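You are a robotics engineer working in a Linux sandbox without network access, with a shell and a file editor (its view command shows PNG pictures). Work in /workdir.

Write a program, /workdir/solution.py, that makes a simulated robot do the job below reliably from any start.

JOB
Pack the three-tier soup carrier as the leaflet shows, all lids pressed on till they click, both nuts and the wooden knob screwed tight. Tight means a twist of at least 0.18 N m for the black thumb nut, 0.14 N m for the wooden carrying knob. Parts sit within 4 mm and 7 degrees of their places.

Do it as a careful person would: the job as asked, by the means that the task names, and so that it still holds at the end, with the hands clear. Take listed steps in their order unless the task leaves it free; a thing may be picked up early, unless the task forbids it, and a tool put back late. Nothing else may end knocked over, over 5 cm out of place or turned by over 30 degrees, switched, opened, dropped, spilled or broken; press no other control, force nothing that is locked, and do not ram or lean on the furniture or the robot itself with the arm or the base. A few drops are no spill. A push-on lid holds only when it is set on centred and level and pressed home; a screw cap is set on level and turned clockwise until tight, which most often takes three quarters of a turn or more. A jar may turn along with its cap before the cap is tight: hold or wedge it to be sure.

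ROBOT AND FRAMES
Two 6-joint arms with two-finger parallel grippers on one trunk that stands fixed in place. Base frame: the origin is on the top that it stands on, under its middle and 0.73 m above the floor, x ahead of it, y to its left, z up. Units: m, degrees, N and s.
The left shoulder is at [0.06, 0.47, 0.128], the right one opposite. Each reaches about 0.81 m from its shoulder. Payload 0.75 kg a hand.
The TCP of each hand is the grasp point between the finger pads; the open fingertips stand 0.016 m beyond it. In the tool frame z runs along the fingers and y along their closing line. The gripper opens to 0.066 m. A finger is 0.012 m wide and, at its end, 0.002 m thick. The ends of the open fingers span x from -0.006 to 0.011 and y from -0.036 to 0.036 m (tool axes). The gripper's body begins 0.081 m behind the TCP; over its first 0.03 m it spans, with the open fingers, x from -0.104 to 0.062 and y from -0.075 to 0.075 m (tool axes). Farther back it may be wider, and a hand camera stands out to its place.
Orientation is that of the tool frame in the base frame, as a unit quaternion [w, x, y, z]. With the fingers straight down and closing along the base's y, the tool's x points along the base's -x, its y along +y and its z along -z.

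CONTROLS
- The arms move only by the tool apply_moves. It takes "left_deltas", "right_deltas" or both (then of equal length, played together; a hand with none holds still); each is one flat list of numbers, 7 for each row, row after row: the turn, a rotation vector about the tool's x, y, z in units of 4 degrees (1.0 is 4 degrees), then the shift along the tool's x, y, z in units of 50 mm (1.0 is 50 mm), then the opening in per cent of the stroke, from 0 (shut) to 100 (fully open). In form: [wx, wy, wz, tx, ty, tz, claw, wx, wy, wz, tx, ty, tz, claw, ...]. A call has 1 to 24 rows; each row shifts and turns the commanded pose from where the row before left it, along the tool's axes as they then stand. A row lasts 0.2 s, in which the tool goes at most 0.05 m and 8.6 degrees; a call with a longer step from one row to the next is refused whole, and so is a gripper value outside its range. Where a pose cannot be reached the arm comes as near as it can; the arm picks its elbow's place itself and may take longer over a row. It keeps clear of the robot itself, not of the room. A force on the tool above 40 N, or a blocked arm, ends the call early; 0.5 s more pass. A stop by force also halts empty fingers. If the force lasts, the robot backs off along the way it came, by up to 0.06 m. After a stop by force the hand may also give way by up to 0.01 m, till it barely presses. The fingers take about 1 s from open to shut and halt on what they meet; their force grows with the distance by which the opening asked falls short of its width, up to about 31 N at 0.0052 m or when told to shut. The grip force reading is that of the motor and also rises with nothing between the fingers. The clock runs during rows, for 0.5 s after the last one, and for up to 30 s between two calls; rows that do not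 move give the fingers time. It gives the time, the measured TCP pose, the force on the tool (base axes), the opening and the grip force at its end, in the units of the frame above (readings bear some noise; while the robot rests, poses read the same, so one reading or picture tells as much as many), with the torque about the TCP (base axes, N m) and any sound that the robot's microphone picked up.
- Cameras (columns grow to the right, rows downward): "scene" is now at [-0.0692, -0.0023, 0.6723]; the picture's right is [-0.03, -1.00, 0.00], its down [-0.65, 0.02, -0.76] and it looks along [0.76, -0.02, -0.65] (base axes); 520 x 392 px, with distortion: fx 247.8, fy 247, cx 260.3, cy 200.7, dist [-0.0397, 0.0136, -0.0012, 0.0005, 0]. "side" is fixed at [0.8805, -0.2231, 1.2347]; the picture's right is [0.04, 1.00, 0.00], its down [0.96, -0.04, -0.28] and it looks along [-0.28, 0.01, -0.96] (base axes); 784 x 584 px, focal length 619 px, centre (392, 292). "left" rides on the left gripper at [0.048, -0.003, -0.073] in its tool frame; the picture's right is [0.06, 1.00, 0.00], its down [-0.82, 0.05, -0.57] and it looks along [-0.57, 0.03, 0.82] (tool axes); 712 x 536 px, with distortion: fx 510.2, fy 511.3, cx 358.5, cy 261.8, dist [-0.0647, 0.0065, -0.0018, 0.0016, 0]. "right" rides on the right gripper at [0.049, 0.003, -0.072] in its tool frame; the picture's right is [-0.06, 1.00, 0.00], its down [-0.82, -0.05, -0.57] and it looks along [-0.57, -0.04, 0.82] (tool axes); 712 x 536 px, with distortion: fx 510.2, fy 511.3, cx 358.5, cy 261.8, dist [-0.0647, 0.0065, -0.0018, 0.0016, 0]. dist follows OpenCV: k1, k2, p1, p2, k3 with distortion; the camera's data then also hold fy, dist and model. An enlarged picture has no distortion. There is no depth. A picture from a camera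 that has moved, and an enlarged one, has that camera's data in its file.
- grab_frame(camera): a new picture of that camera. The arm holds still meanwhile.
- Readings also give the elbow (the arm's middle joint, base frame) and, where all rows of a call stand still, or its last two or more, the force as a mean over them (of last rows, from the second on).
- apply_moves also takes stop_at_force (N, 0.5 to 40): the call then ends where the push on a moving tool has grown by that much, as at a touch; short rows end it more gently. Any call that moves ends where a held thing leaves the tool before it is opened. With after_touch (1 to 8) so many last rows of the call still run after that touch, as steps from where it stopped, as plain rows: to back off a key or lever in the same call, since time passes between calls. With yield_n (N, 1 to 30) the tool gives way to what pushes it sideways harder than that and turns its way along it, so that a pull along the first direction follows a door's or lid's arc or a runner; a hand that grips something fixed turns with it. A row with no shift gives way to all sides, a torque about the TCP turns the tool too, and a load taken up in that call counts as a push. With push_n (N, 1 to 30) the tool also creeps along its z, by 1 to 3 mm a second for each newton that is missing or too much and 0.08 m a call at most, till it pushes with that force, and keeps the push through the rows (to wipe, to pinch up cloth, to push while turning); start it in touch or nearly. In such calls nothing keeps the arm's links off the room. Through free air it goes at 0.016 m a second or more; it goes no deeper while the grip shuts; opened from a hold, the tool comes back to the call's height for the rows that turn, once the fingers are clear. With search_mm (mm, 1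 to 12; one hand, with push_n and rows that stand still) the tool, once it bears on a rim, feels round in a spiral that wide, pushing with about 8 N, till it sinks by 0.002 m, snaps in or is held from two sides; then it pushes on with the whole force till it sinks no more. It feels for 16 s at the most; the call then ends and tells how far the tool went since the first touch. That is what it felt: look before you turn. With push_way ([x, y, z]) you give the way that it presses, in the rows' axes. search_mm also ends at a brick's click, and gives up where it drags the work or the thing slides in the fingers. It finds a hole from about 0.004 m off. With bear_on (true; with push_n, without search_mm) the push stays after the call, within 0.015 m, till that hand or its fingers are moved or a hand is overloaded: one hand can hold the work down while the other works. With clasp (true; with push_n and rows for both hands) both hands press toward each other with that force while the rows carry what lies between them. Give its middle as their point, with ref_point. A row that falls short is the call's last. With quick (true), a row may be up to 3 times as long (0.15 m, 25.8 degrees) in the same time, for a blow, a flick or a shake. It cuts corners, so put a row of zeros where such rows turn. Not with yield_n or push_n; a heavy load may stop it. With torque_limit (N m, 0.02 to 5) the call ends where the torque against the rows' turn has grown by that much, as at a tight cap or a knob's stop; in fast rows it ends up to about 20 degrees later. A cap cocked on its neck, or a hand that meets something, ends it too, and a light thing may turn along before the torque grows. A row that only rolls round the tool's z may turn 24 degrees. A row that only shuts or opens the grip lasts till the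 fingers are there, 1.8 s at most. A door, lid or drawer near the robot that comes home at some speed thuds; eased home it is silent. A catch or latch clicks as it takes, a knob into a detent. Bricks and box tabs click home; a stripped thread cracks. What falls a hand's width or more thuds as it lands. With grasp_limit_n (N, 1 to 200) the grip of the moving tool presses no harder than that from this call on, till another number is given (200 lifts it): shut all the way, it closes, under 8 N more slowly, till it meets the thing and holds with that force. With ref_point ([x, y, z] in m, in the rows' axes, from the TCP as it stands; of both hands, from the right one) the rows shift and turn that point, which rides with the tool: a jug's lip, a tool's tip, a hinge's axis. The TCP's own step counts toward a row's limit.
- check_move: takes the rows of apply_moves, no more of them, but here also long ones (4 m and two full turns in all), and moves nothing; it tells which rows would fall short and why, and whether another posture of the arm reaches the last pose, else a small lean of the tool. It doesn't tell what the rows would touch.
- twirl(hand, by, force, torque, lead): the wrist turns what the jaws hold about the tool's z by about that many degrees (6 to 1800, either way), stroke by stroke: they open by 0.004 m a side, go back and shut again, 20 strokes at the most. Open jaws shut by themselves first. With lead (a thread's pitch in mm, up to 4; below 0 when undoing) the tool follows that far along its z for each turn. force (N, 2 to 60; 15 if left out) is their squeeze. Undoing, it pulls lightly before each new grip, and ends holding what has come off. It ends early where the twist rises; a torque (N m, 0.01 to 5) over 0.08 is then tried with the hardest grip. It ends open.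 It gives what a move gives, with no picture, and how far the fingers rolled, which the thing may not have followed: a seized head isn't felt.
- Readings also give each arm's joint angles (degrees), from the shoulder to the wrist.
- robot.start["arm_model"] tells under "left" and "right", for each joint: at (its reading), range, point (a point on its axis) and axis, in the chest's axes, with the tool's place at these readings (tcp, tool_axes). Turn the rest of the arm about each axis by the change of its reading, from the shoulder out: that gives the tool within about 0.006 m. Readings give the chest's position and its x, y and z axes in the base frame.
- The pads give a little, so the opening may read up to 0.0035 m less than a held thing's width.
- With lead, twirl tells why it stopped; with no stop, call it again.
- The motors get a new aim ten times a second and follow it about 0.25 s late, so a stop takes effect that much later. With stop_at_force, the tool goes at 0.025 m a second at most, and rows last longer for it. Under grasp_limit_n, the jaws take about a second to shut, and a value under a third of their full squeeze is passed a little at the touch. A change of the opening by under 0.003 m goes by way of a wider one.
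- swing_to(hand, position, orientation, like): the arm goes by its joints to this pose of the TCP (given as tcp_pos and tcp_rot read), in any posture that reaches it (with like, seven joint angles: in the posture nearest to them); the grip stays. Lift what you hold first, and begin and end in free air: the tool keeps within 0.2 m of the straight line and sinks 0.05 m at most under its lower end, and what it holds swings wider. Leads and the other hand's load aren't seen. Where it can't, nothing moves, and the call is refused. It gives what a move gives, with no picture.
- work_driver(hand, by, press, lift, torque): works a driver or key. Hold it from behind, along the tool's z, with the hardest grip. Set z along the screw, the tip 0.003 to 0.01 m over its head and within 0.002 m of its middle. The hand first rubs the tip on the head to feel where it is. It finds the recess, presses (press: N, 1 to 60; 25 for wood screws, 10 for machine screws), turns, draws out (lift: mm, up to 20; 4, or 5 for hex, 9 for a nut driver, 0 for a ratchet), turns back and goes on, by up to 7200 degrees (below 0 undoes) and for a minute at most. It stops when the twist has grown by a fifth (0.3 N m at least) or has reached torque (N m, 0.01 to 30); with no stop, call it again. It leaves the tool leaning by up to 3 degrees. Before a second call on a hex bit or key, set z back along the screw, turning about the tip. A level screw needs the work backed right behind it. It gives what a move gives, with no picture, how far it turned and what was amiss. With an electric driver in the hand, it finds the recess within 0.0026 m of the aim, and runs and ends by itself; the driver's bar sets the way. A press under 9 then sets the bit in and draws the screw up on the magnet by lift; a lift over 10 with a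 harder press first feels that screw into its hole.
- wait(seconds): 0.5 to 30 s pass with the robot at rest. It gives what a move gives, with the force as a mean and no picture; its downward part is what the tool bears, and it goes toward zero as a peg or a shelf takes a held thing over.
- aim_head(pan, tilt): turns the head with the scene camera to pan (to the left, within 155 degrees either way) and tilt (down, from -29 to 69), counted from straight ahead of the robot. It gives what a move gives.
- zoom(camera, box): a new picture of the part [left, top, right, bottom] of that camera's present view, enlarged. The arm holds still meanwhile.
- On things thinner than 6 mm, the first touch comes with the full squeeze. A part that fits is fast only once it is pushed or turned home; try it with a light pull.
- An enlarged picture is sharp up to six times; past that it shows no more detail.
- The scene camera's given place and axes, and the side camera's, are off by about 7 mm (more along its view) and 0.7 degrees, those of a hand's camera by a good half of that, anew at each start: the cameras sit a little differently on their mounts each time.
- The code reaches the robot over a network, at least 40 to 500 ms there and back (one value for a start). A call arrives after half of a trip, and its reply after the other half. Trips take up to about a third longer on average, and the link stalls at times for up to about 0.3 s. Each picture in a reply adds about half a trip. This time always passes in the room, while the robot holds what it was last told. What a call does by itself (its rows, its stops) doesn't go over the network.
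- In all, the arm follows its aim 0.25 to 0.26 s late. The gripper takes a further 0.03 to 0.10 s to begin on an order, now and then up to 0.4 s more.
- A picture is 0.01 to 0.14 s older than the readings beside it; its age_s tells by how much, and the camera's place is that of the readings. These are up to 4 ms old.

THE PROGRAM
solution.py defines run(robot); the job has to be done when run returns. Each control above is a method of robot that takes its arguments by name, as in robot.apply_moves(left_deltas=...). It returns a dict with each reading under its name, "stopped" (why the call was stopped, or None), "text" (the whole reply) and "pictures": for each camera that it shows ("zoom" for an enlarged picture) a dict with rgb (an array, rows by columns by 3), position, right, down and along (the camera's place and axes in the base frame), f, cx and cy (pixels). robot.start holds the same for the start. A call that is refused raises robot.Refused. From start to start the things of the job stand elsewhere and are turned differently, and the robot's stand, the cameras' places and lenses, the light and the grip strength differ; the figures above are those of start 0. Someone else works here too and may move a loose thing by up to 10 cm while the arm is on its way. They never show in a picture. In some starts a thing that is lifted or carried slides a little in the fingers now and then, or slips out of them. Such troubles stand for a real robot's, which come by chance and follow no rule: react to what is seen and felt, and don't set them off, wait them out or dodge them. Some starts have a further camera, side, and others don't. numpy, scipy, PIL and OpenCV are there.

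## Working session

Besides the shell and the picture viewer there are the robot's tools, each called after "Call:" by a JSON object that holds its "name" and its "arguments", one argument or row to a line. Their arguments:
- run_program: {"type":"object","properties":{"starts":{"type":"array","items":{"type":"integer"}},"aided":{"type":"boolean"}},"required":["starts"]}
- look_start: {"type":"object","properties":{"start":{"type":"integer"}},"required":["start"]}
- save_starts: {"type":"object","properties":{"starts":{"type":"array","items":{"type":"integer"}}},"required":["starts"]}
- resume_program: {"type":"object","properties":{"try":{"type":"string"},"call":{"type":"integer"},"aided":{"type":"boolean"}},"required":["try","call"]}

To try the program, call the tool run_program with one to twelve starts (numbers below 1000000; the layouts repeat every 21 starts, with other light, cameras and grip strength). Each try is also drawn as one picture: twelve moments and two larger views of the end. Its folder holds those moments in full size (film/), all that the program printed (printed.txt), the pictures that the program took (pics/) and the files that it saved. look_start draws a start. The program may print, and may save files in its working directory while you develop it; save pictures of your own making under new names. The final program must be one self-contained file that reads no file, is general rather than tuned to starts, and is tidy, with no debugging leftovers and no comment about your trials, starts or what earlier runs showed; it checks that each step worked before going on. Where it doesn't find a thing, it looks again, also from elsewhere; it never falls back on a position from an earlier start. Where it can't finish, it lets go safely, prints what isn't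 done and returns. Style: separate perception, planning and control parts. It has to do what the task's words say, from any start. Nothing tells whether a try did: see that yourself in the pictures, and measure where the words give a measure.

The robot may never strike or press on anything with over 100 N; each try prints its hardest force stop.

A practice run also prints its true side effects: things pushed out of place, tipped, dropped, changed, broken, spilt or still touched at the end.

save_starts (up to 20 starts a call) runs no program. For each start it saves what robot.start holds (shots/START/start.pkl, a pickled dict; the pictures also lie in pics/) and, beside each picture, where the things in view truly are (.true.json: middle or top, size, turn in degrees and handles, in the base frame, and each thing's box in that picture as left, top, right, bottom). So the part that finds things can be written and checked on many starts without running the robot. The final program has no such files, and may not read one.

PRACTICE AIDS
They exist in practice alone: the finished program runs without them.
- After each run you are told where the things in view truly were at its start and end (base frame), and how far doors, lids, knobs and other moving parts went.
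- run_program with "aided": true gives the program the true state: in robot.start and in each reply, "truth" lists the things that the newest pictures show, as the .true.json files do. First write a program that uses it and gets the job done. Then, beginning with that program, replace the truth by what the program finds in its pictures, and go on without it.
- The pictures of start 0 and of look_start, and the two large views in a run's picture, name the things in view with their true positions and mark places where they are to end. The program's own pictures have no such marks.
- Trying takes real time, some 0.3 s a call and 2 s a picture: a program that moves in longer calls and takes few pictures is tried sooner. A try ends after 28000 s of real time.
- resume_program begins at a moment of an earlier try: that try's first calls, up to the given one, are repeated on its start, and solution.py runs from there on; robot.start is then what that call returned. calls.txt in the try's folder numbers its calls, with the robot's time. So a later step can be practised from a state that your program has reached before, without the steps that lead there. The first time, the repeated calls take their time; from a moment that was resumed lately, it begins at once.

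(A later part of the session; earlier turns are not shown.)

```bash
cd /workdir; cat src/k_skills.py
```

```text
from j_looking import *

# =============================================================================
# Control: taking, placing, pressing and screwing
# =============================================================================

SQUEEZES = {ROLL: 3, POT: 14, PHIAL: 14}
HOVER, PROBE = 3 * MM, 3.5 * MM
GROPING = ((0, 0), (0, 0), (0, 0), (1, 0), (-1, 0), (0, 0.8), (0, -0.8), (0, 0), (2, 0), (-2, 0))
# A slanted hand creeps forward as it sinks.
CREEP = 0.9 * MM
PRESSING_FORCES = (10, 15, 20, 25, 29, 32)
TIGHTENING_TORQUES = {NUT: 0.27, KNOB: 0.22}
THREAD_TURN = 6.1 * 2 * np.pi
SLANT_DRAG = 0.15


def guide_points(thing):
    """The points of a held thing that have to meet their places, in the tool frame."""
    reach = ROD_X * MM if thing.kind.period and thing.kind is not SPOON else 0
    return apply(thing.relative, [[reach, 0, 0], [-reach, 0, 0]])


def height_over(thing, place):
    return (apply(thing.parent.pose, guide_points(thing))[:, 2] - place.pose[2, 3]).max()


def fits_grip(kind, grip, opening):
    """Tells whether shut fingers stand as they do around such a thing."""
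    least = 0.6 * grip.width if kind is ROLL else max(grip.width - 6 * MM, 0.4 * grip.width)
    return least < opening < grip.width + 4 * MM


class Worker:
    """The skills of the hands. Each one checks its result, and raises Unable where that is not as it should be."""

    def __init__(self, robot):
        self.driver = Driver(robot)
        self.looker = Looker(self.driver)
        self.world, self.filter, self.hands = self.driver.world, self.driver.world.filter, self.driver.hands

    def check(self, hand, thing, spread, all_eyes=False):
        """Looks at a thing that may have moved by spread, and then allows for more; tells whether it was found."""
        verdicts = []
        for stretch in (1, 4):
            if SURE not in verdicts:
                self.filter.loosen(thing, stretch * spread)
                verdicts.append(self.looker.look(thing, hand, all_eyes or stretch > 1))
        return max(verdicts) != MISSING

    def check_held(self, hand, spread, all_eyes=False):
        if not fits_grip(hand.held.kind, hand.grip, hand.arm.opening) or not self.check(hand, hand.held, spread, all_eyes):
            raise Unable(f"the {hand.held.name} is not in the hand as it should be")

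    def check_standing(self, hand, thing, spread, all_eyes=False):
        if not self.check(hand, thing, spread, all_eyes):
            self.looker.strays.add(thing)
        if self.looker.strays:
            raise Unable(f"the {next(iter(self.looker.strays)).name} is not where it was")

    def inspect(self, hand, thing, tool, spread, all_eyes=False):
        """Takes the open hand, turned about as the tool pose, to where it sees a thing well, and checks the thing."""
        self.looker.go_to_any(hand, viewpoints(self.world, hand.arm, thing, tool))
        self.check_standing(hand, thing, spread, all_eyes)

    def reach_for(self, hand, thing, end, opening):
        """Brings the open fingers down around a thing, with a last look on the way."""
        hand.opening, grip = opening, inverse(thing.pose) @ end.tool
        self.driver.travel(hand, shifted(end.tool, end.rise * UP))
        for rise in (min(end.rise, 0.025), 0):
            tool = shifted(end.tool, apply(thing.pose @ grip, PAD) - apply(end.tool, PAD) + rise * UP)
            self.driver.slide(hand, tool)
            self.driver.settle(hand, tool, [PAD], (1.8 if rise and end.cost < 1.2 else 1.1) * MM)
            if rise and thing.kind in SMALL_KINDS:
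                self.check_standing(hand, thing, sigmas(0.3, 0.1, 0.1, 0.1))

    def take(self, move):
        thing, grip, hand = move.thing, move.grip, self.hands[move.arm]
        self.looker.use(hand)
        self.inspect(hand, thing, move.take.tool, sigmas(0.7, 0.1, 0.2, 0.7))
        thing.grips_tried.append(move.way)
        end = plan_end(self.world, hand.arm, thing, likenesses(thing.kind, thing.pose), grip, move.spread)
        if end is NO_END:
            raise Unable(f"there is no room or reach for the hand at the {thing.name}")
        self.reach_for(hand, thing, end, grip.width + move.spread)
        if thing.kind is ROLL:
            self.driver.fix_aim(hand)
        elif thing.kind is SPOON and thing.toppled:
            self.driver.sink(hand, TIP_HEIGHT + 2 * MM)
        self.driver.set_fingers([hand], 0, SQUEEZES.get(thing.kind, 200))
        if not fits_grip(thing.kind, grip, hand.arm.opening):
            self.driver.set_fingers([hand], grip.width + move.spread)
            self.looker.strays.add(thing)
            if len(thing.grips_tried) % 3 == 0 and not thing.parent:
                thing.lose()
            raise Unable(f"the fingers missed the {thing.name}")
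        self.note_grasp(hand, thing, grip)
        hand.origin = end._replace(tool=hand.arm.pose)
        self.driver.lift(hand, end.tool[2, 3] + end.rise)
        self.check_held(hand, sigmas(1, 1, 2.5, 2.5) * (1 if thing.kind in SMALL_KINDS else 1.4), thing.kind not in SMALL_KINDS)
        return hand

    def note_grasp(self, hand, thing, grip):
        """From now on the thing rides with the hand, drawn to the middle between the fingers."""
        self.filter.attach(thing, hand.arm)
        thing.relative = nearest_likeness(thing.kind, thing.relative, inverse(grip.tool))
        thing.relative = shifted(thing.relative, apply(thing.relative @ grip.tool, PAD) * [0, -1, 0])
        thing.guise = squashed(ROLL, hand.arm.opening) if thing.kind is ROLL else {SPOON: SPOON_HANDLE}.get(thing.kind)
        hand.held, hand.grip, thing.seated = thing, grip, False
        hand.arm.load = (thing.kind.mass, apply(thing.relative, thing.kind.shape.middle))

    def note_release(self, hand, base):
        self.filter.attach(hand.held, base)
        hand.held.guise = hand.held = hand.grip = hand.arm.load = None

    def holding(self, hand, pose):
        """The tool pose that has the held thing at a pose; where the arm has no room for that, as askew as it hangs."""
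        thing, room = hand.held, Room(self.world, hand.arm, with_other_arm=False)
        for skew, needed in ((np.eye(3), MM), ((hand.grip.tool @ thing.relative)[:3, :3], -3 * MM)):
            tool = pose @ make_pose(axes=skew) @ inverse(thing.relative)
            if room.around_links(posture_for(hand.arm, tool)) > needed:
                return tool
        raise Unable(f"there is no room for the arm as the {thing.name} lies in the hand")

    def hover(self, hand, gate):
        """The tool pose that has the held thing just over a gate."""
        thing, arm = hand.held, hand.arm
        q = posture_for(arm, self.holding(hand, nearest_likeness(thing.kind, gate.pose, thing.pose)))
        tool = arm.tool(arm.lowered(q, -HOVER))
        return shifted(tool, -CREEP * tool[:3, 2] * [1, 1, 0])

    def lower(self, hand, place, level):
        """Lowers the held thing to a level above a place, or until it bears on something."""
        for _ in range(2):
            if height_over(hand.held, place) > level + 0.7 * MM:
                self.driver.sink(hand, height_over(hand.held, place) - level)

    def pass_gate(self, hand, gate, aside):
        """Lines the held thing up over an edge, or so many plays aside, and lowers it past; tells whether it went."""
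        thing, across = hand.held, unit(hand.arm.pose[:3, 1] * [1, 1, 0])
        tool = shifted(self.hover(hand, gate), gate.play * (aside[0] * np.cross(UP, across) + aside[1] * across))
        self.driver.settle(hand, tool, guide_points(thing), 0.35 * gate.play)
        self.lower(hand, gate, -PROBE)
        self.check_held(hand, sigmas(0.7, 1, 1.5, 1), thing.kind not in SMALL_KINDS)
        below = height_over(thing, gate) + thing.kind.foot * tilt_of(inverse(gate.pose) @ thing.pose) < -0.3 * PROBE
        if below and norm((thing.pose - gate.pose)[:2, 3]) < gate.play + 4.2 * MM:
            return True
        self.driver.sink(hand, height_over(thing, gate) - HOVER - MM)
        self.filter.loosen(gate.base, sigmas(0.5, 0.05, 0.1, 0.1))
        return False

    def grope(self, hand, gate):
        """Tries a gate here and there. Where it is hard to hit, the other hand looks on from two sides."""
        for attempt, aside in enumerate(GROPING):
            watched = attempt == 2 or hand.held.kind is SPOON
            for share in (1, 0.3)[:1 + watched]:
                if watched:
                    self.looker.watch(hand)
                self.check_held(hand, share * sigmas(0.3, 0.3, 0.4, 0.4), True)
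            if self.pass_gate(hand, gate, aside):
                return
        hand.held.grips_tried += 3 * hand.held.grips_tried[-1:]
        raise Unable(f"the {hand.held.name} does not go in")

    def insert(self, hand, end, seat, drop):
        """Lowers the held thing through the gates of its seat, and lets it go at drop above that."""
        thing = hand.held
        self.driver.travel(hand, self.holding(hand, shifted(end.tool @ thing.relative, end.rise * UP)))
        self.check_held(hand, sigmas(0.7, 0.7, 1.2, 1.2), True)
        if any(seat.base.rides_on(stray) for stray in self.looker.strays):
            raise Unable("the carrier is not where it was")
        for gate in seat.gates:
            if gate.pose[2, 3] > seat.pose[2, 3] + drop + MM:
                self.driver.slide(hand, shifted(self.hover(hand, gate), HOVER * UP))
                self.grope(hand, gate)
        tool = self.holding(hand, shifted(nearest_likeness(thing.kind, seat.pose, thing.pose), drop * UP))
        if hand.arm.pose[2, 3] > tool[2, 3] + 0.035:
            self.driver.slide(hand, shifted(tool, HOVER * UP), 0.35)
        if seat.proud:
            self.lower(hand, seat, drop - 0.5 * MM)
        else:
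            self.driver.settle(hand, tool, guide_points(thing), 0.8 * MM if drop else seat.play, MM, 8 if drop else 2)
        self.let_go(hand, shifted(seat.pose, seat.proud * UP), seat.base if seat.base.seated else None)
        if thing.kind is ROLL:
            self.centre(hand, thing, seat)
        self.leave(hand, thing, end)

    def centre(self, hand, roll, seat):
        """Shifts a roll that lies under the open fingers to the middle of its compartment, without pressing it down."""
        for tolerance in np.array([2.3, 2.7]) * MM:
            if not self.check(hand, roll, sigmas(1.8, 0.3, 1, 1), True):
                return
            miss = norm((seat.pose - roll.pose)[:2, 3])
            if not tolerance < miss < 0.01 or tilt_of(roll.pose) > 15 * DEG:
                return
            if (tool := plan_regrip(self.world, hand.arm, roll, miss > tolerance + 0.8 * MM)) is None:
                return
            self.driver.settle(hand, tool, [PAD], MM, MM, 3)
            grip = Grip(make_pose(UP * 0.018, (inverse(roll.pose) @ hand.arm.pose)[:3, :3]), 0.037, 0, 0)
            self.driver.fix_aim(hand)
            self.driver.set_fingers([hand], 0, SQUEEZES[ROLL])
            if not fits_grip(ROLL, grip, hand.arm.opening):
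                return self.driver.set_fingers([hand], grip.width + SPREAD_TO_LEAVE)
            self.note_grasp(hand, roll, grip)
            tool = shifted(hand.arm.pose, [*(seat.pose - roll.pose)[:2, 3], 1.5 * MM])
            self.driver.settle(hand, tool, guide_points(roll), 0.7 * MM, 2 * MM, 5)
            self.let_go(hand, seat.pose, seat.base)

    def approach(self, thing):
        """Brings a hand to where it can press or turn a part home; returns it with its grip and end."""
        cost, arm, grip, end = best_fastening(self.world, thing.kind, thing.pose)
        if cost == np.inf:
            raise Unable(f"no hand can fasten the {thing.name}")
        hand = self.hands[arm]
        if hand not in self.looker.busy:
            self.looker.use(hand)
            self.inspect(hand, thing, end.tool, sigmas(0.3, 0.3, 0.3, 0.3))
        hand.opening = grip.width + SPREAD_TO_TWIST if grip.width else 4 * MM
        self.driver.travel(hand, shifted(end.tool, end.rise * UP))
        self.driver.slide(hand, end.tool)
        return hand, grip, end

    def withdraw(self, hand, end, seat):
        """Takes the hand off a part that it has fastened, and looks how that sits."""
        self.driver.lift(hand, end.tool[2, 3] + end.rise)
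        self.filter.loosen(self.world.of(FRAME)[0], sigmas(0.5, 0.01, 0.01, 0.3))
        self.inspect(hand, seat.part, end.tool, sigmas(1, 1.5, 1.5, 1), True)

    def press(self, seat):
        """Presses a lid with the fingertips, ever harder until it clicks."""
        lid, clicks = seat.part, self.driver.clicks
        hand, _, end = self.approach(lid)
        self.driver.settle(hand, end.tool, [TIP], 1.2 * MM)
        self.driver.sink(hand, 5 * MM)
        for force in PRESSING_FORCES:
            if self.driver.clicks == clicks:
                self.driver.push(hand, force)
        if self.driver.clicks > clicks:
            lid.home = lid.relative = make_pose([*lid.relative[:2, 3], seat.relative[2, 3]])
        self.driver.fix_aim(hand)
        self.withdraw(hand, end, seat)

    def wind(self, hand, tool):
        """Raises the open fingers clear of the yoke, and rolls the wrist to where it is in a tool pose."""
        self.driver.rise(hand, tool[2, 3] + 0.012 - hand.arm.pose[2, 3])
        self.driver.roll(hand, posture_for(hand.arm, tool)[5] - hand.arm.q[5], 20 * DEG)

    def stroke(self, hand, thing, grip, tool, span, squeeze, torque, pace):
        """Grips a screwed part anew, turns it over a span of the wrist's roll or up to a torque, and lets go.

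        Returns how far the wrist rolled, and why it was stopped.
        """
        start = tool @ make_pose(axes=rot_z(span[0]))
        self.wind(hand, start)
        self.driver.settle(hand, start, [PAD], MM)
        self.driver.set_fingers([hand], 0, squeeze)
        gripped, before = fits_grip(thing.kind, grip, hand.arm.opening), hand.arm.q[5]
        if gripped:
            self.driver.sink(hand, MM)
            stopped = self.driver.roll(hand, min(span[1] - span[0], (MOST_ROWS - 1) * pace), pace, torque_limit=torque)
        self.driver.set_fingers([hand], grip.width + SPREAD_TO_TWIST)
        if not gripped:
            raise Unable(f"the fingers missed the {thing.name}")
        if stopped:
            self.driver.fix_aim(hand)
        return hand.arm.q[5] - before, stopped or ""

    def follow_stroke(self, hand, seat, nearly_down):
        """Looks at a screwed part after a stroke. If it is nearly down and has taken the carrier along, that is a stop too."""
        thing, frame = seat.part, self.world.of(FRAME)[0]
        before = frame.pose
        self.filter.loosen(frame, sigmas(2, 0.01, 0.01, 2.5) if any(seat.stops[-4:]) else sigmas(0.6, 0.01, 0.01, 0.4))
        found = self.check(hand, thing, sigmas(0.2, 0.7, 0.7, 0.1), seat.stops[-1])
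        miss = (thing.pose - seat.pose)[:3, 3]
        centred = found and norm(miss[:2]) < 4 * MM
        if nearly_down and (not centred or yaw_of(inverse(before) @ frame.pose) < -2 * DEG):
            seat.stops[-1] = True
        if centred and seat.turned > 0.4 * THREAD_TURN and miss[2] < seat.proud - 2 * MM:
            thing.home = thing.relative
        elif not found or not centred and thing.home is not None:
            self.looker.strays.add(thing)
            raise Unable(f"the {thing.name} is not where it was")

    def screw(self, seat):
        """Runs a nut or the knob down with a light grip and tightens it with a hard one; tells whether it is tight."""
        thing, stops = seat.part, seat.stops
        hand, grip, end = self.approach(thing)
        offset, drag = end.tool[:3, 3] - thing.pose[:3, 3], np.sin(tilt_of(end.tool)) * SLANT_DRAG
        most = seat.turned + 1.6 * THREAD_TURN
        while stops[-3:] != [True] * 3 and seat.turned < most:
            tool, nearly_tight = make_pose(thing.pose[:3, 3] + offset, end.tool[:3, :3]), any(stops[-3:])
            wobble = 0.1 if seat.turned < np.pi else 0.15 if nearly_tight else 0.25
            span = stroke_range(Room(self.world, hand.arm), tool, hand.opening, wobble)
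            if nearly_tight or seat.turned > 1.25 * THREAD_TURN:
                effort = (200, TIGHTENING_TORQUES[thing.kind] + 2 * drag, (2 if nearly_tight else 8) * DEG)
            else:
                effort = (14, 0.1 + drag, 13.5 * DEG)
            if any(stops[-5:]):
                span = np.clip(span, -25 * DEG, 25 * DEG)
            rolled, stopped = self.stroke(hand, thing, grip, tool, span, *effort)
            seat.turned += max(rolled, 10 * DEG)
            nearly_down = seat.turned > 0.9 * THREAD_TURN and (thing.pose - seat.pose)[2, 3] < 2 * MM
            stops.append("torque" in stopped or bool(stopped and nearly_down))
            self.follow_stroke(hand, seat, nearly_down)
        self.wind(hand, end.tool)
        self.withdraw(hand, end, seat)
        seat.stops = stops[-1:]
        return seat.holds_part() and any(stops)

    def let_go(self, hand, place, base=None):
        """Opens the fingers. The thing is taken to come to rest level with a place."""
        thing = hand.held
        if thing.kind is ROLL or not hand.aim_known:
            self.driver.fix_aim(hand)
        self.driver.set_fingers([hand], hand.grip.width + SPREAD_TO_LEAVE)
        self.note_release(hand, base)
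        pose = make_pose([*thing.pose[:2, 3], place[2, 3]], nearest_likeness(thing.kind, place, thing.pose)[:3, :3])
        thing.relative = inverse(base.pose) @ pose if base else pose

    def leave(self, hand, thing, end):
        """Takes the open fingers up from around a thing, and checks how that has come to rest."""
        self.driver.rise(hand, 0.012)
        self.driver.lift(hand, end.tool[2, 3] + end.rise)
        self.inspect(hand, thing, end.tool, sigmas(1.5, 1, 1.5, 1.5), True)
        self.looker.use(hand)

    def put_down(self, hand, end):
        """Sets the held thing down at a resting place."""
        thing, goal = hand.held, end.tool @ hand.held.relative
        if thing.kind is SPOON and tilt_of(goal) < 45 * DEG:
            return self.insert(hand, end, spoon_seat(self.world.of(HOLDER)[0], (0, 0, 0)), 4 * MM)
        self.driver.travel(hand, shifted(end.tool, end.rise * UP))
        self.check(hand, thing, sigmas(1, 1, 1.5, 1.5))
        self.driver.slide(hand, shifted(goal, -0.5 * MM * UP) @ inverse(thing.relative), 0.35)
        slouch = hand.grip.slouch
        self.let_go(hand, shifted(goal @ make_pose(axes=rot_y(-slouch)), -UP * thing.kind.foot * np.sin(slouch)))
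        self.leave(hand, thing, end)

    def carry(self, frame, station):
        """Lifts the frame by its rods with both hands, and sets it down at the station."""
        grips = {self.hands[arm]: grip for arm, grip in plan_carry(self.world, frame, station)[1].items()}
        if not grips:
            raise Unable("the hands cannot take the frame")
        self.looker.busy = set(grips)
        for hand, grip in grips.items():
            self.inspect(hand, frame, frame.pose @ grip.tool, sigmas(0.7, 0.1, 0.05, 0.7))
        for hand, grip in grips.items():
            self.reach_for(hand, frame, End(0, frame.pose @ grip.tool, ROD_RISE), 0.035)
        try:
            self.driver.set_fingers(grips, 0)
            if not all(fits_grip(FRAME, grip, hand.arm.opening) for hand, grip in grips.items()):
                raise Unable("the fingers missed the frame")
            legs = carrying_legs(grips, frame.pose, station)
            for hand in grips:
                hand.arm.load = (FRAME.mass / 2, PAD)
            self.driver.follow(legs, 0.35)
            frame.relative = station
        finally:
            for hand in grips:
                hand.arm.load = None
            self.driver.relax(grips)
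            self.driver.set_fingers(grips, 0.04)
        for hand in grips:
            self.driver.lift(hand, hand.arm.pose[2, 3] + ROD_RISE)
        for hand, grip in grips.items():
            self.inspect(hand, frame, frame.pose @ grip.tool, sigmas(2, 0.1, 0.05, 1.5))

    def look_again(self, thing):
        """Looks from other sides at where a thing was believed to be; tells whether it is there after all."""
        for hand in sorted(self.hands.values(), key=lambda hand: norm(hand.arm.chain.shoulder - thing.middle)):
            self.looker.use(hand)
            above = make_pose(thing.middle, next(lookouts_on(hand, thing.middle[:2]))[:3, :3])
            if self.looker.go_to_any(hand, viewpoints(self.world, hand.arm, thing, above)):
                return self.check(hand, thing, sigmas(2, 1, 2, 2), True)
        return False

    def put_back(self, hand):
        """Lets go of a thing that has hardly left its place."""
        self.looker.strays.add(hand.held)
        self.driver.fix_aim(hand)
        self.driver.slide(hand, hand.origin.tool, 0.3)
        self.let_go(hand, hand.origin.tool @ hand.held.relative)

    def note_loss(self, hand):
        """What slips out while the hand is still above its place is first looked for there."""
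        thing, place = hand.held, hand.origin.tool @ hand.held.relative
        hand.opening = hand.grip.width + SPREAD_TO_LEAVE
        self.note_release(hand, None)
        self.looker.strays.add(thing)
        if norm((thing.pose - place)[:2, 3]) < 0.01:
            thing.relative = place
        else:
            thing.lose()

    def free_hands(self):
        """Takes the hands up from whatever they are at, and puts down what they hold."""
        for hand in list(self.looker.busy):
            if thing := hand.held:
                self.driver.set_fingers([hand], 0, SQUEEZES.get(thing.kind, 200))
                if not fits_grip(thing.kind, hand.grip, hand.arm.opening):
                    self.note_loss(hand)
                elif norm((hand.arm.pose - hand.origin.tool)[:3, 3]) < 0.022:
                    self.put_back(hand)
            self.driver.lift(hand, hand.arm.pose[2, 3] + clearing_rise(Room(self.world, hand.arm), hand.load))
        for hand in list(self.looker.busy):
            if hand.held:
                self.looker.use(hand)
                end = plan_rest(self.world, hand.arm, hand.held, hand.grip)
                self.put_down(hand, end if end.cost < 5 else hand.origin)

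    def let_go_here(self, hand):
        """Lowers a held thing until it is about to meet something, and opens the fingers."""
        self.driver.fix_aim(hand)
        self.driver.slide(hand, shifted(hand.arm.pose, -free_descent(Room(self.world, hand.arm), hand.load) * UP), 0.3)
        self.let_go(hand, hand.held.pose)

    def stand_clear(self):
        """Leaves the hands empty and away from the work."""
        for attempt in range(4):
            with contextlib.suppress(Unable):
                for hand in self.hands.values():
                    if hand.held and attempt > 1:
                        self.let_go_here(hand)
                self.free_hands()
                for hand in list(self.looker.busy):
                    self.looker.park(hand)
                return

    def recover(self):
        """After a mishap: frees the hands, and finds whatever has strayed."""
        self.free_hands()
        if self.world.of(FRAME)[0].seated:
            self.looker.find_carrier()
        while self.looker.strays:
            thing = next(iter(self.looker.strays))
            if thing.found and not self.look_again(thing):
                thing.lose()
            if not thing.found:
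                self.looker.find_again(thing)
```

```bash
cd /workdir; cat src/h_grips.py
```

```text
from g_paths import *

# =============================================================================
# Planning: grips, and how to bring a thing to its place
# =============================================================================

SPREAD_TO_TAKE, SPREAD_TO_LEAVE, SPREAD_TO_TWIST = 12 * MM, 5 * MM, 18 * MM
FREE = 12 * MM
# So many times farther than the palm does the elbow move when the hand is set straight.
ELBOW_SWAY = 2.3
SIGHT = rot_y(-23 * DEG) @ UP
MOVE_COST, DROP_COST, SLANT_COST = 2.0, 0.2 / MM, 12.0
PITCHES = (-20, -10, 0, 10, 20, 30, 38, 45, 50, 54, 57, 60)
STEEP_PITCHES = (10, 20, 26, 32, 38, 44, 50)
TURNING_PITCHES = (-160, -135, -125, -70, -55, -45, 35, 45, 110, 135, 145, 180)
TIP_HEIGHT = 3.5 * MM

# tool: the tool's pose in the thing's frame. width: what is between the pads.
# slouch: the tilt with which the thing is let fall flat, where the hand would else meet the table.
Grip = collections.namedtuple("Grip", "tool width cost slouch")
# One end of a move: the tool's pose there, and the height from which it comes straight down.
End = collections.namedtuple("End", "cost tool rise")
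NO_END = End(np.inf, None, 0.0)


def grips_at(spot, yaws, width, pitches=PITCHES, cost=0.0):
    """Grips, leaning by the pitches toward the yaws, whose fingertips come down to a spot (millimetres, degrees)."""
    grips = []
    for yaw, pitch in itertools.product(yaws, pitches):
        axes = rot_z(yaw * DEG) @ rot_y(np.pi - pitch * DEG)
        tips = (FINGER_CORNERS[:4] - PAD) @ axes[2]
        tool = make_pose(np.multiply(spot, MM) - axes @ PAD - UP * tips.min(), axes)
        grips.append(Grip(tool, width * MM, cost + ((pitch - 10) / 60) ** 2, (pitch - 50) * DEG * (60 < pitch < 90)))
    return grips


def turning_grips(kind, height, width, yaw=0):
    """Grips from all around a point of a thing's axis, with which it is turned by a right angle at a time."""
    grips, spot = [], UP * height * MM
    for pitch in TURNING_PITCHES:
        axes = rot_z(yaw * DEG) @ rot_y(np.pi - pitch * DEG)
        ways = np.sign(axes[:, 2].round(6))
        tips = ((FINGER_CORNERS[:4] - PAD) @ axes.T * ways).max(0)
        depths = np.where(ways > 0, kind.shape.high - spot, spot - kind.shape.low) - TIP_HEIGHT
        grips.append(Grip(make_pose(spot - ways * np.maximum(tips - depths, 0) - axes @ PAD, axes), width * MM, 6.0, 0))
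    return grips


WALL_GRIPS = [grip for bearing in range(45, 136, 15) for grip in grips_at(
    rot_z(bearing * DEG) @ [58.7, 0, 33.5], (bearing - 90, bearing + 90), 2.5, (0, 15, 30, 40, 50), ((bearing - 90) / 70) ** 2)]
BOWL_GRIPS = [grip._replace(tool=make_pose(axes=rot_x(-np.pi / 2)) @ grip.tool)
              for yaw, width in ((30, 35), (-30, 35), (58, 41), (-58, 41))
              for grip in grips_at((0, -125, 1.3), (yaw, yaw + 180), width, (20, 35, 48), 8.0)]
GRIPS = {
    BLUE_TIN: WALL_GRIPS, GREEN_TIN: WALL_GRIPS, RED_TIN: WALL_GRIPS,
    ROLL: grips_at((0, 0, 7), [0], 38.8, (-15, 15, *PITCHES, 70, 80)) + grips_at((0, 0, 15), [0], 38, cost=2.0)
    + turning_grips(ROLL, 14, 38.8),
    POT: grips_at((0, 0, 13), [0], 42, (*PITCHES, 65, 72)) + grips_at((0, 0, 20.5), [0], 42, STEEP_PITCHES, 1.0)
    + turning_grips(POT, 17, 42),
    POT_LID: grips_at((0, 0, 3), [0], 48.8, (*PITCHES, 67, 74, 81)) + turning_grips(POT_LID, 7.5, 48.8)
    + grips_at((0, 0, 6.5), [0], 48.8, STEEP_PITCHES, 1.2) + grips_at((0, 0, 10), [0], 48.8, STEEP_PITCHES, 5.0),
    PHIAL: grips_at((0, 0, 26), [0], 19.2) + grips_at((0, 0, 30), [0], 19.2, STEEP_PITCHES, 1.0)
    + grips_at((0, 0, 13), [0], 18, (45, 52, 58), 0.1) + grips_at((-6.3, 0, 11), [0], 18, (38, 45, 52, 58), 0.6)
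    + grips_at((-2.5, 0, 12), [0], 18, [90]) + grips_at((-6.5, 0, 22), [0], 19, (110, 122, 135))
    + turning_grips(PHIAL, 20, 18),
    STEEL_LID: grips_at((0, 0, 10), [0], 27.6),
    NUT: grips_at((0, 0, 4), [0], 29, (*PITCHES, 67, 74, 81, 88)) + grips_at((0, 0, 10), [0], 29, STEEP_PITCHES, 4.0)
    + turning_grips(NUT, 8, 29),
    KNOB: grips_at((0, 0, 13), [0], 37.6, (*PITCHES, 65)) + turning_grips(KNOB, 20, 37.6),
    YOKE: [grip for x, z in ((0, 0), (22, -2), (-22, -2), (12, 1.2), (-12, 1.2))
           for grip in grips_at((x, 0, z), (0, 180), 24, PITCHES[2::1 + (z > 0)], max(z, 0))],
    SPOON: grips_at((0, 0, 120), (0, 180), 4.8) + grips_at((0, 0, 125), (0, 180), 4.6, cost=1.0)
    + grips_at((0, 0, 88), (0, 180), 3, (60, 70)) + grips_at((0, 0, 117), (90, 270), 32, cost=2.0)
    + turning_grips(SPOON, 92, 11.8, 90) + BOWL_GRIPS}


def twisting_grips(height, depth, width):
    """Grips whose axis of roll meets a round thing's axis at a height, and at a depth beyond the TCP (millimetres)."""
    return [Grip(make_pose(UP * (height + 4 * np.sin(pitch)) * MM, rot_y(np.pi - pitch)) @ make_pose(-UP * depth * MM),
                 width * MM, pitch / (8 * DEG), 0) for pitch in np.arange(0, 43, 3) * DEG]


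# Lids are pressed with the shut fingertips; nuts and the knob are turned by the wrist.
FASTENING_GRIPS = {NUT: twisting_grips(11, 11, 29), KNOB: twisting_grips(21, 6, 37.6),
                   **{kind: grips_at((-2, 0, kind.height / MM + 4), [0], 0, PITCHES[2:]) for kind in (POT_LID, STEEL_LID)}}


def likenesses(kind, pose, slouch=0.0):
    """The poses in which a thing looks as it does in this one, each tipped by slouch."""
    if kind.period:
        turns = np.arange(0, 2 * np.pi - 0.01, kind.period)
    else:
        turns = np.arange(0, 360, 15) * DEG + np.arctan2(pose[2, 1], pose[2, 0]) * (tilt_of(pose) > 10 * DEG)
    lift = UP * kind.foot * np.sin(slouch)
    return [pose @ make_pose(lift, rot_z(turn) @ rot_y(slouch)) for turn in turns]


def nearest_likeness(kind, pose, near):
    turn = yaw_of(inverse(pose) @ near)
    return pose @ make_pose(axes=rot_z(turn - wrap(turn, kind.period) if kind.period else turn))


def awkwardness(q):
    """The cost of a posture: high near the joints' limits, and with the wrist wound up."""
    if q is None:
        return np.inf
    slack = np.minimum(q - JOINT_LOW, JOINT_HIGH - q)
    return 2.5 * np.exp(-slack / (8 * DEG)).sum() + 0.15 * q[3] ** 2 + 0.04 * q[5] ** 2


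def tightness(fingers, ground, palm):
    """The cost of the hand's clearances. A graze is a last resort."""
    if fingers < -0.6 * MM or ground < 0.2 * MM or palm < 0.8 * MM:
        return np.inf
    grazing = fingers < 0.2 * MM or ground < 0.7 * MM or palm < 2 * MM
    return 3 * (np.exp(-fingers / (2.5 * MM)) + np.exp(-ground / MM) + 1.7 * np.exp(-palm / (5 * MM))) + 5 * grazing


def free_rise(room, kind, pose):
    """How far a thing has to be lifted to be clear of all others."""
    skin = apply(pose, kind.skin[::2])
    rises = np.arange(0.02, 0.2, 0.006)
    gaps = (room.tree.query(skin + rise * UP, distance_upper_bound=FREE)[0].min() for rise in rises)
    return next((rise for rise, gap in zip(rises, gaps) if gap > 0.8 * FREE), rises[-1])


def come_down(room, tool, opening, least_rise, worst):
    """The end at a tool pose, unless it costs more than worst. The tighter the way down is, the closer it is checked."""
    cost, rise, reached = 0.0, 0.0, 0.0
    while rise < least_rise + 0.12:
        raised = shifted(tool, rise * UP)
        q = room.arm.joints(raised)
        if q is None:
            return End(cost + 0.5, tool, reached) if reached >= least_rise else NO_END
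        fingers, ground, palm = room.around_hand(raised, opening)
        tight = tightness(fingers, ground, min(palm, room.around_links(q) / ELBOW_SWAY))
        cost, reached = max(cost, awkwardness(q) + tight + SLANT_COST * tool[2, 1] ** 2), rise
        if cost >= worst:
            return NO_END
        if rise >= least_rise and min(fingers, ground, palm) > FREE:
            break
        step = np.clip(min(1.3 * palm, 0.01 + fingers), 0.005, 0.02)
        rise = min(rise + step, least_rise) if rise < least_rise else rise + step
    return End(cost, tool, reached)


def best_end(room, poses, grip, spread, least_rise):
    """The best way for the room's arm to have a thing at one of the poses, with that grip."""
    best = NO_END
    tools = [tool for tool in poses @ grip.tool if tool[2, 2] < 0.05 and abs(tool[2, 1]) < 0.4]
    options = [(awkwardness(room.arm.joints(tool)), tool) for tool in tools]
    for least, tool in sorted(options, key=rank):
        if least < best.cost:
            best = min(best, come_down(room, tool, grip.width + spread, least_rise, best.cost), key=rank)
    return best


class Stop:
    """A pose at which a thing is taken or left, with the best end there for each arm and grip."""

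    def __init__(self, rooms, kind, pose, spread=SPREAD_TO_TAKE, rest=False):
        self.poses, self.spread = {room.arm: pose for room in rooms}, spread
        poses, rise = likenesses(kind, pose), free_rise(rooms[0], kind, pose)
        self.ends = [best_end(room, likenesses(kind, pose, grip.slouch) if rest and grip.slouch else poses, grip, spread, rise)
                     for room in rooms for grip in GRIPS[kind]]
        self.costs = np.array([end.cost for end in self.ends]) + [grip.cost / 2 for _ in rooms for grip in GRIPS[kind]]

    def join(self, other):
        """Takes in the ends that another stop has for a further arm."""
        self.poses, self.ends, self.costs = {**self.poses, **other.poses}, self.ends + other.ends, np.r_[self.costs, other.costs]
        return self

    def to(self, other):
        """The cost of one move from here to another stop."""
        return np.min(self.costs + other.costs) + MOVE_COST

    def by_one_arm_to(self, other):
        """The least that the ends here and at another stop cost for the same arm."""
        return sum(stop.costs.reshape(len(SIDES), -1).min(1) for stop in (self, other)).min()

    def by_a_rest_to(self, other):
        """About what it costs at the least to get to another stop with a change of grip on the way."""
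        return self.costs.min() + other.costs.min() + 2.5 * MOVE_COST


def rooms_without(world, thing, further=()):
    return [Room(world, arm, thing, False, further) for arm in world.arms.values()]


def first_stop(world, thing):
    """The stop at which a thing is taken, with the fingers less wide apart if there is no room otherwise."""
    rooms = rooms_without(world, thing)
    stop = Stop(rooms, thing.kind, thing.pose)
    if stop.costs.min() > 5:
        narrow = Stop(rooms, thing.kind, thing.pose, SPREAD_TO_LEAVE)
        narrow.costs += 1.5
        stop = min(stop, narrow, key=lambda option: option.costs.min())
    np.add.at(stop.costs, thing.grips_tried, 0.6)
    return stop


def last_stop(rooms, seat):
    """The stop at which a part is let go at its seat, by each arm no higher above it than need be."""
    def lowest(room):
        best = None
        for drop in seat.drops:
            extra = DROP_COST * (drop - seat.drops[0])
            if not best or best.costs.min() > 2 + extra:
                stop = Stop([room], seat.kind, shifted(seat.pose, drop * UP), SPREAD_TO_LEAVE)
                stop.costs += extra
                best = min(stop, best or stop, key=lambda option: option.costs.min())
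        return best

    return functools.reduce(Stop.join, map(lowest, rooms))


def resting_places(world, thing, room):
    """A few level poses with free space around them: near either arm, between them, and beyond the frame."""
    kind = thing.kind
    spots = grid([0.2, -0.5], [0.64, 0.5], 0.015)
    space = cKDTree(room.points[room.points[:, 2] < 0.2, :2]).query(spots)[0]
    radius = max(kind.radius, thing.toppled * kind.height / 2)
    gaps = world.off_board(spots)
    level = (gaps < -max(kind.foot, 0.4 * radius) - 0.004) | (gaps > radius + 0.008)
    spots, space, gaps = (values[level & (space > radius + 0.01)] for values in (spots, space - radius, gaps))
    spans = np.array([norm(spots - arm.chain.shoulder[:2]) for arm in world.arms.values()]).T
    costs = 4 * np.exp(-space / 0.02) + 30 * np.maximum(0.36 - spans.min(1), 0)
    nearby, beyond = 2 * norm(spots - thing.middle[:2]), 99 * (spots[:, 0] < world.of(FRAME)[0].pose[0, 3] + 0.06)
    wishes = [*itertools.product([nearby], ((0.52, 2), (0.57, 0.72), (0.62, 0.72), (0.59, 0.62))),
              *itertools.product([beyond], ((0.62, 0.72), (0.65, 0.65), (0.66, 0.7)))]
    chosen = {np.argmin(costs + wish + 60 * np.maximum(spans - reaches[::way], 0).sum(1))
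              for wish, reaches in wishes for way in (1, -1) if len(spots)}
    stances = [rot_z(turn) for turn in np.arange(0, kind.period or 1, 60 * DEG) if kind is not SPOON]
    stances += [rot_z(turn * DEG) @ rot_x(np.pi / 2) for turn in (-145, -35, 35, 145) if thing.toppled]
    return [*(holder.pose for holder in world.of(HOLDER) if kind is SPOON),
            *(kind.resting_on([*spots[i], BOARD_TOP * (gaps[i] < 0)], axes) for i in chosen for axes in stances)]


# One move of a thing, with the cost of all that bring it to its goal, and whether it is the last of them.
Move = collections.namedtuple("Move", "cost thing way arm grip take spread goal leave last")


def plan_move(world, thing, finish, reserved=()):
    """The first of the moves that bring a thing to its last stop; with reserved points, one to a rest clear of them."""
    start = first_stop(world, thing)
    if start.costs.min() == np.inf:
        raise Unable(f"no hand can take the {thing.name}")
    rooms = rooms_without(world, thing, reserved)
    left = {} if reserved else {finish: 0.0}
    if reserved or start.to(finish) > start.by_a_rest_to(finish):
        rests = [Stop(rooms, thing.kind, pose, rest=True) for pose in resting_places(world, thing, rooms[0])]
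        left.update({rest: min(rest.to(finish), 100 if reserved else np.inf) for rest in rests})
        for rest, other in 3 * list(itertools.permutations(rests, 2)):
            left[rest] = min(left[rest], rest.to(other) + left[other])
    cost, stop = min(((start.to(stop) + left[stop], stop) for stop in left), key=rank, default=(np.inf, None))
    if cost == np.inf:
        raise Unable(f"no hand can place the {thing.name}")
    way = np.argmin(start.costs + stop.costs)
    room, grip = list(itertools.product(rooms, GRIPS[thing.kind]))[way]
    return Move(cost, thing, way, room.arm, grip, start.ends[way], start.spread,
                stop.poses[room.arm], stop.ends[way], stop is finish)


def passing_trouble(world, thing, start, finish):
    """How hard it is to pass a thing to the other arm, where only that one can bring it to its last stop."""
    if thing.kind is SPOON:
        return start.to(finish) - MOVE_COST
    if start.by_one_arm_to(finish) <= start.by_a_rest_to(finish):
        return 0.0
    try:
        return max(plan_move(world, thing, finish).cost - start.by_a_rest_to(finish) - MOVE_COST, 0)
    except Unable:
        return np.inf


def hindrance(world, thing):
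    """The small thing nearby without which a thing that is hard to take would be much easier to take, or None."""
    cost = min(first_stop(world, thing).costs.min(), 50)
    for other in sorted(world.known(), key=lambda other: norm(other.middle - thing.middle))[1:] if cost > 7 else ():
< truncated lines 280-307 >
... arm, thing, grip):
    """The best end at which a held thing can be put down."""
    grip = grip._replace(tool=inverse(thing.relative))
    return min([NO_END, *(plan_end(world, arm, thing, likenesses(thing.kind, pose, grip.slouch), grip, SPREAD_TO_LEAVE)
                          for pose in resting_places(world, thing, Room(world, arm, thing)))], key=rank)


def plan_regrip(world, arm, roll, urgent):
    """The tool pose nearby that has the open fingers lowest around a roll, or None. A high grip may squeeze it away."""
    room, tips = Room(world, arm, roll), apply(arm.pose, FINGER_CORNERS)[:, 2].min()
    aside = (roll.middle - apply(arm.pose, PAD))[:2]
    tools = (shifted(arm.pose, [*(share * aside), roll.pose[2, 3] + height * MM - tips])
             for share in (1, 0.7)[:1 + urgent] for height in (14, 16, 18, 20, 22)[:3 + 2 * urgent])
    return next((tool for tool in tools if tightness(*room.around_hand(tool, arm.opening)) < 5), None)


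def best_fastening(world, kind, pose):
    """The cost, arm, grip and end with which a part at a pose is best pressed or turned home."""
    best = (np.inf, None, None, NO_END)
    for grip, room in itertools.product(FASTENING_GRIPS[kind], rooms_without(world, None)):
        if grip.cost < best[0]:
            end = best_end(room, likenesses(kind, pose), grip, SPREAD_TO_TWIST * bool(grip.width), 0.012)
            best = min(best, (end.cost + grip.cost, room.arm, grip, end), key=rank)
    return best


def stroke_range(room, tool, opening, most_slant):
    """How far the open hand can roll back and on from a tool pose, with the fingers' closing line about level."""
    ends = []
    for way in (-1, 1):
        for angle in way * np.arange(10, 161, 5) * DEG:
            q = room.arm.joints(rolled := tool @ make_pose(axes=rot_z(angle)))
            reached = q is not None and abs(q[5]) <= 160 * DEG
            if not reached or abs(rolled[2, 1]) > most_slant or room.around_hand(rolled, opening)[2] < 8 * MM:
                break
        ends.append(angle - way * 5 * DEG)
    return ends


def sights(world, arm, thing, middle, points, distances, turnings):
    """Yields clear tool poses from which the hand's camera faces a middle, each after the share of points that is hidden."""
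    room = Room(world, arm)
    others = [*world.solids(but=thing), *(solid for other in world.arms.values() if other is not arm for solid in other.solids())]
    for distance, axes in itertools.product(distances, turnings):
        eye = middle - axes @ SIGHT * distance
        pose = make_pose(eye - axes @ CAMERA_IN_TOOL, axes)
        q = arm.joints(pose)
        if awkwardness(q) < 2 and min(room.clearance(q, FULL_OPENING, None), room.around_work(pose, 0, None)) > TRAVEL_MARGIN:
            yield np.any([shape.hides(place, eye, points) for shape, place in others], 0).mean(), pose


def plainest_first(options, most_hidden):
    """Yields the poses of sights: those with little hidden in their order, then the others."""
    poorer = []
    for hidden, pose in options:
        if hidden < most_hidden:
            yield pose
        else:
            poorer.append((hidden, pose))
    yield from (pose for _, pose in sorted(poorer, key=rank))


def facing(arm, spot, leans, turns):
    """Tool axes that lean toward a spot from the arm's side (degrees)."""
    outward = np.arctan2(*(spot - arm.chain.shoulder)[1::-1])
    return [rot_z(outward + turn * DEG) @ rot_y(np.pi - lean * DEG) for lean in leans for turn in turns]


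def viewpoints(world, arm, thing, tool):
    """Tool poses from which the hand's camera shows a thing, at first those turned about as the given one."""
    middle, points = (thing.middle + apply(tool, PAD)) / 2, apply(thing.pose, thing.kind.surface[::5])
    distances = np.array([1, 1.3, 1.7, 2.2]) * (0.12 + thing.kind.shape.radius)
    alike = [tool[:3, :3] @ rot_y(max(np.arcsin(-tool[2, 0]) - most * DEG, 0)) for most in (15, 30, 45)]
    options = (option for turnings in (alike, facing(arm, middle, (15, 32, 50, 65), (0, 50, -50)))
               for option in sights(world, arm, thing, middle, points, distances, turnings))
    return plainest_first(options, 0.6 if thing.parent or thing.kind is FRAME else 0.3)


def watchpoints(world, arm, thing):
    """Tool poses from which an idle hand's camera shows the foot of what the other hand holds, at best from a new side."""
    def sameness(pose):
        ways = [unit((apply(tool, CAMERA_IN_TOOL) - foot)[:2]) for tool in (pose, arm.pose)]
        return max(ways[0] @ ways[1] - np.cos(40 * DEG), 0)

    foot = thing.pose[:3, 3]
    turnings = [axes @ rotation(SIGHT * roll * DEG) for roll in (0, 75, -75)
                for axes in facing(arm, foot, (50, 35, 20), (0, 20, -20, 40, -40, 60, -60, 80, -80, 100, -100))]
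    points = np.vstack([foot + ring(15, 3, 12), np.linspace(foot, thing.middle, 5)[1:]])
    options = sights(world, arm, thing, 0.6 * foot + 0.4 * thing.middle, points, (0.24, 0.31, 0.4), turnings)
    return plainest_first(((hidden + sameness(pose), pose) for hidden, pose in options), 0.05)


# -----------------------------------------------------------------------------
# The places in the carrier
# -----------------------------------------------------------------------------

class Place:
    """A pose that is fixed to a thing, with the play that a part has there (millimetres)."""

    def __init__(self, base, position, play):
        self.base, self.relative, self.play = base, make_pose(np.multiply(position, MM)), play * MM

    @property
    def pose(self):
        return self.base.pose @ self.relative


class Seat(Place):
    """Where a part belongs.

    On its way down, it meets an edge at each gate, the last of them depth above the seat.
    It is let go at one of the drops, and stands proud by so much until it is pressed or screwed home.
    """

    def __init__(self, kind, base, position, depth, play, gates=(), drops=(), proud=0):
        super().__init__(base, position, play)
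        self.kind, self.drops, self.proud = kind, np.multiply(drops or [proud], MM), proud * MM
        self.gates = [*gates, Place(base, np.add(position, UP * depth), play)]
        self.part, self.turned, self.stops, self.retakes = None, 0.0, [], 0

    @property
    def tolerance(self):
        """How far off the part may seem to be. This grows where setting it in anew has not helped."""
        concession = np.interp(self.retakes, (0, 2, 4, 7), (0, 0.8, 1.1, 3.2))
        return ({YOKE: 7, SPOON: 5.5, PHIAL: 4}.get(self.kind, 2.8) + concession) * MM

    def holds_part(self, proud=0.0):
        """Tells whether the part is believed to be in its seat, or at the most so far above. A stud centres what is on it."""
        if not self.part or not self.part.found or self.part.parent is not self.base:
            return False
        right = nearest_likeness(self.kind, self.pose, self.part.pose)
        miss = difference(self.part.pose, right)
        heights = (apply(self.part.pose, self.kind.surface) - apply(right, self.kind.surface))[:, 2]
        centred = norm(miss[:2]) < (0.8 * self.kind.foot if self.kind in (NUT, KNOB) else self.tolerance)
        down = heights.max() < (proud + 4.5 * MM if proud else self.tolerance)
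        return centred and down and norm(miss[3:]) < (12 if proud else 6) * DEG


def spoon_seat(base, position):
    return Seat(SPOON, base, position, 34, 1.3, drops=(12, 19, 25))


def leaflet_seats(frame):
    """Yields the seats in the leaflet's order; each must have its part before the next is drawn."""
    rods = [Place(frame, (0, 0, 150), 4.5), Place(frame, (0, 0, 133), 2.2)]
    yield (blue := Seat(BLUE_TIN, frame, (0, 0, 8), 0, 2.2, rods))
    for x, y in itertools.product((24, -24), repeat=2):
        yield Seat(ROLL, blue.part, (x, y, 4), 20, 2.5, drops=(11, 16, 22, 30))
    yield (green := Seat(GREEN_TIN, blue.part, (0, 0, 46), 4.2, 1.2, rods))
    pots = [Seat(POT, green.part, (x, 0, 4), 6.1, 1.5, drops=(0, 3, 8)) for x in (28, -28)]
    yield from pots
    for pot in pots:
        yield Seat(POT_LID, pot.part, (0, 0, 17), 12, 1.2, drops=(3, 5.5), proud=1.5)
    for y in (39, -39):
        yield Seat(PHIAL, green.part, (0, y, 4), 12, 1.8, drops=(0, 4, 8))
    yield (red := Seat(RED_TIN, green.part, (0, 0, 46), 4.2, 1.2, rods))
    yield Seat(STEEL_LID, red.part, (0, 0, 46), 4.2, 1.4, proud=2)
    yield (yoke := Seat(YOKE, frame, (0, 0, 171), 16, 1.3))
    for x in (ROD_X, -ROD_X):
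        yield Seat(NUT, frame, (x, 0, 175.2), 12, 1.2, proud=5.5)
    yield spoon_seat(frame, (0, SOCKET_Y, 8))
    yield Seat(KNOB, yoke.part, (0, 0, 4.2), 13, 1.2, proud=5.5)


# -----------------------------------------------------------------------------
# Where the frame is to stand while it is packed
# -----------------------------------------------------------------------------

ROD_RISE = 0.045
ROD_GRIPS = [grips_at((x, 0, 143), np.arange(-150, 151, 15) + 180 * (x > 0), 10.4, (35, 45, 55)) for x in (ROD_X, -ROD_X)]


def stations(world):
    """Poses for the frame between the boards, as near an arm as the larger things allow, the most promising first."""
    larger = np.vstack([apply(thing.pose, thing.kind.skin) for thing in world.known()
                        if thing.kind not in (FRAME, BOARD, *SMALL_KINDS)])
    spots = grid([0.3, -0.2], [0.62, 0.2], 0.003)
    spots = spots[np.minimum(cKDTree(larger[:, :2]).query(spots)[0] - 0.004, world.off_board(spots)) > FRAME.radius + 0.005]
    options = []
    for arm, turn in itertools.product(world.arms.values() if len(spots) else (), np.array([0, 30, -30, 55, -55]) * DEG):
        spot = spots[norm(spots - arm.chain.shoulder[:2]).argmin()]
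        way, yaw = spot - arm.chain.shoulder[:2], yaw_of(world.of(FRAME)[0].pose) + turn
        askew = abs(np.cos(yaw - np.arctan2(way[1], way[0])))
        options.append((norm(way) - 0.03 * way[1] + 0.02 * abs(turn) + 0.03 * askew, make_pose([*spot, 0], rot_z(yaw))))
    return [pose for _, pose in sorted(options, key=rank)]


def loose(world, kind):
    """The things of a kind that are not in the carrier, the nearest to an arm first."""
    things = [thing for thing in world.of(kind) if thing.found and not thing.seated]
    return sorted(things, key=lambda thing: min(norm(thing.middle - arm.chain.shoulder) for arm in world.arms.values()))


class Rehearsal:
    """Packs the carrier in thought, with the frame at a station.

    early: the things that are easier to take before the frame is moved. late: those best taken right after that.
    reserved: points of the packed carrier and of the frame's way.
    """

    def __init__(self, world, station):
        self.station, self.finishes, self.early, self.late = station, {}, [], []
        self.troubles = [plan_carry(world, world.of(FRAME)[0], station)[0] / 2]
        disc = np.vstack([ring(radius, 8, 60) for radius in np.linspace(20, FRAME.radius / MM, 4)])
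        self.way = np.vstack([middle + disc for middle in np.linspace(world.of(FRAME)[0].pose[:3, 3], station[:3, 3], 8)])
        moved = copy.deepcopy(world)
        moved.of(FRAME)[0].relative = station
        packed = copy.deepcopy(moved)
        for seat in leaflet_seats(packed.of(FRAME)[0]):
            seat.part = part = [*loose(packed, seat.kind), *(thing for thing in packed.of(seat.kind) if not thing.found)][0]
            self.finishes[seat.kind] = finish = last_stop(rooms_without(packed, part), seat)
            self.troubles.append(finish.costs.min())
            if part.found:
                start = first_stop(packed, part)
                self.troubles += [passing_trouble(packed, part, start, finish), start.costs.min()]
                number = packed.things.index(part)
                for moment, things in ((moved, self.late), (world, self.early)):
                    if seat.kind in SMALL_KINDS and self.troubles[-1] > 2.5:
                        cost = first_stop(moment, moment.things[number]).costs.min() + 0.7
                        things += [world.things[number]] * bool(cost < self.troubles[-1])
                        self.troubles[-1] = min(cost, self.troubles[-1])
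            part.relative, part.parent, part.seated = seat.pose, None, True
            if seat.kind in (NUT, KNOB):
                self.troubles.append(best_fastening(packed, seat.kind, shifted(seat.pose, seat.proud * UP))[0])
        self.reserved = [self.way, *(apply(thing.pose, thing.kind.skin) for thing in packed.of(FRAME, GREEN_TIN, RED_TIN))]
        self.cost = norm(np.minimum(self.troubles, 50)) if self.troubles[0] < np.inf else np.inf

    def in_the_way(self, thing):
        return cKDTree(self.way[:, :2]).query(apply(thing.pose, thing.kind.surface)[:, :2])[0].min() < 0.007


def plan_station(world):
    """The rehearsal at the first station from which packing is easy, or else at the best."""
    rehearsals = []
    for station in stations(world):
        rehearsals.append(Rehearsal(world, station))
        best = min(rehearsals, key=lambda rehearsal: rehearsal.cost)
        if max(best.troubles) < 3.7 + 0.08 * len(rehearsals):
            break
    if not rehearsals:
        raise Unable("there is no room for the frame")
    return best


def apart(grips):
    """Tells whether two hands with these grips on the frame keep clear of each other, also as they come down."""
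    skins = [np.vstack([apply(pose, HAND_SKINS[shape]) for shape, pose in hand_solids(grip.tool, 0.04)]) for grip in grips]
    tree = cKDTree(skins[0])
    return all(tree.query(skins[1] + way * ROD_RISE * UP, distance_upper_bound=0.03)[0].min() > 0.025 for way in (-1, 0, 1))


def plan_carry(world, frame, station):
    """For each arm, a grip on a rod that serves from where the frame is to the station; the cost of these comes first."""
    def options(room, grips):
        costs = [sum(best_end(room, [pose], grip, 0.02, ROD_RISE).cost for pose in (frame.pose, station)) for grip in grips]
        return [(cost + grip.cost, grip) for cost, grip in zip(costs, grips) if cost < np.inf]

    rooms = rooms_without(world, frame)
    pairs = [(one[0] + other[0], (one[1], other[1])) for way in (1, -1)
             for one, other in itertools.product(*map(options, rooms, ROD_GRIPS[::way]))]
    cost, grips = next((pair for pair in sorted(pairs, key=rank) if apart(pair[1])), (np.inf, ()))
    return cost, {room.arm: grip for room, grip in zip(rooms, grips)}


def carrying_legs(grips, start, station):
    """The legs along which hands with these grips lift the frame, carry it and set it down."""
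    stops = [start, shifted(start, 0.014 * UP), shifted(station, 0.014 * UP), shifted(station, -MM * UP)]
    legs = [{hand: follow(hand.arm, [changed(a, difference(b, a) * share) @ grip.tool for share in np.linspace(0, 1, 12)])
             for hand, grip in grips.items()} for a, b in zip(stops, stops[1:])]
    if any(path is None for paths in legs for path in paths.values()):
        raise Unable("the frame's way is out of reach")
    return legs
```

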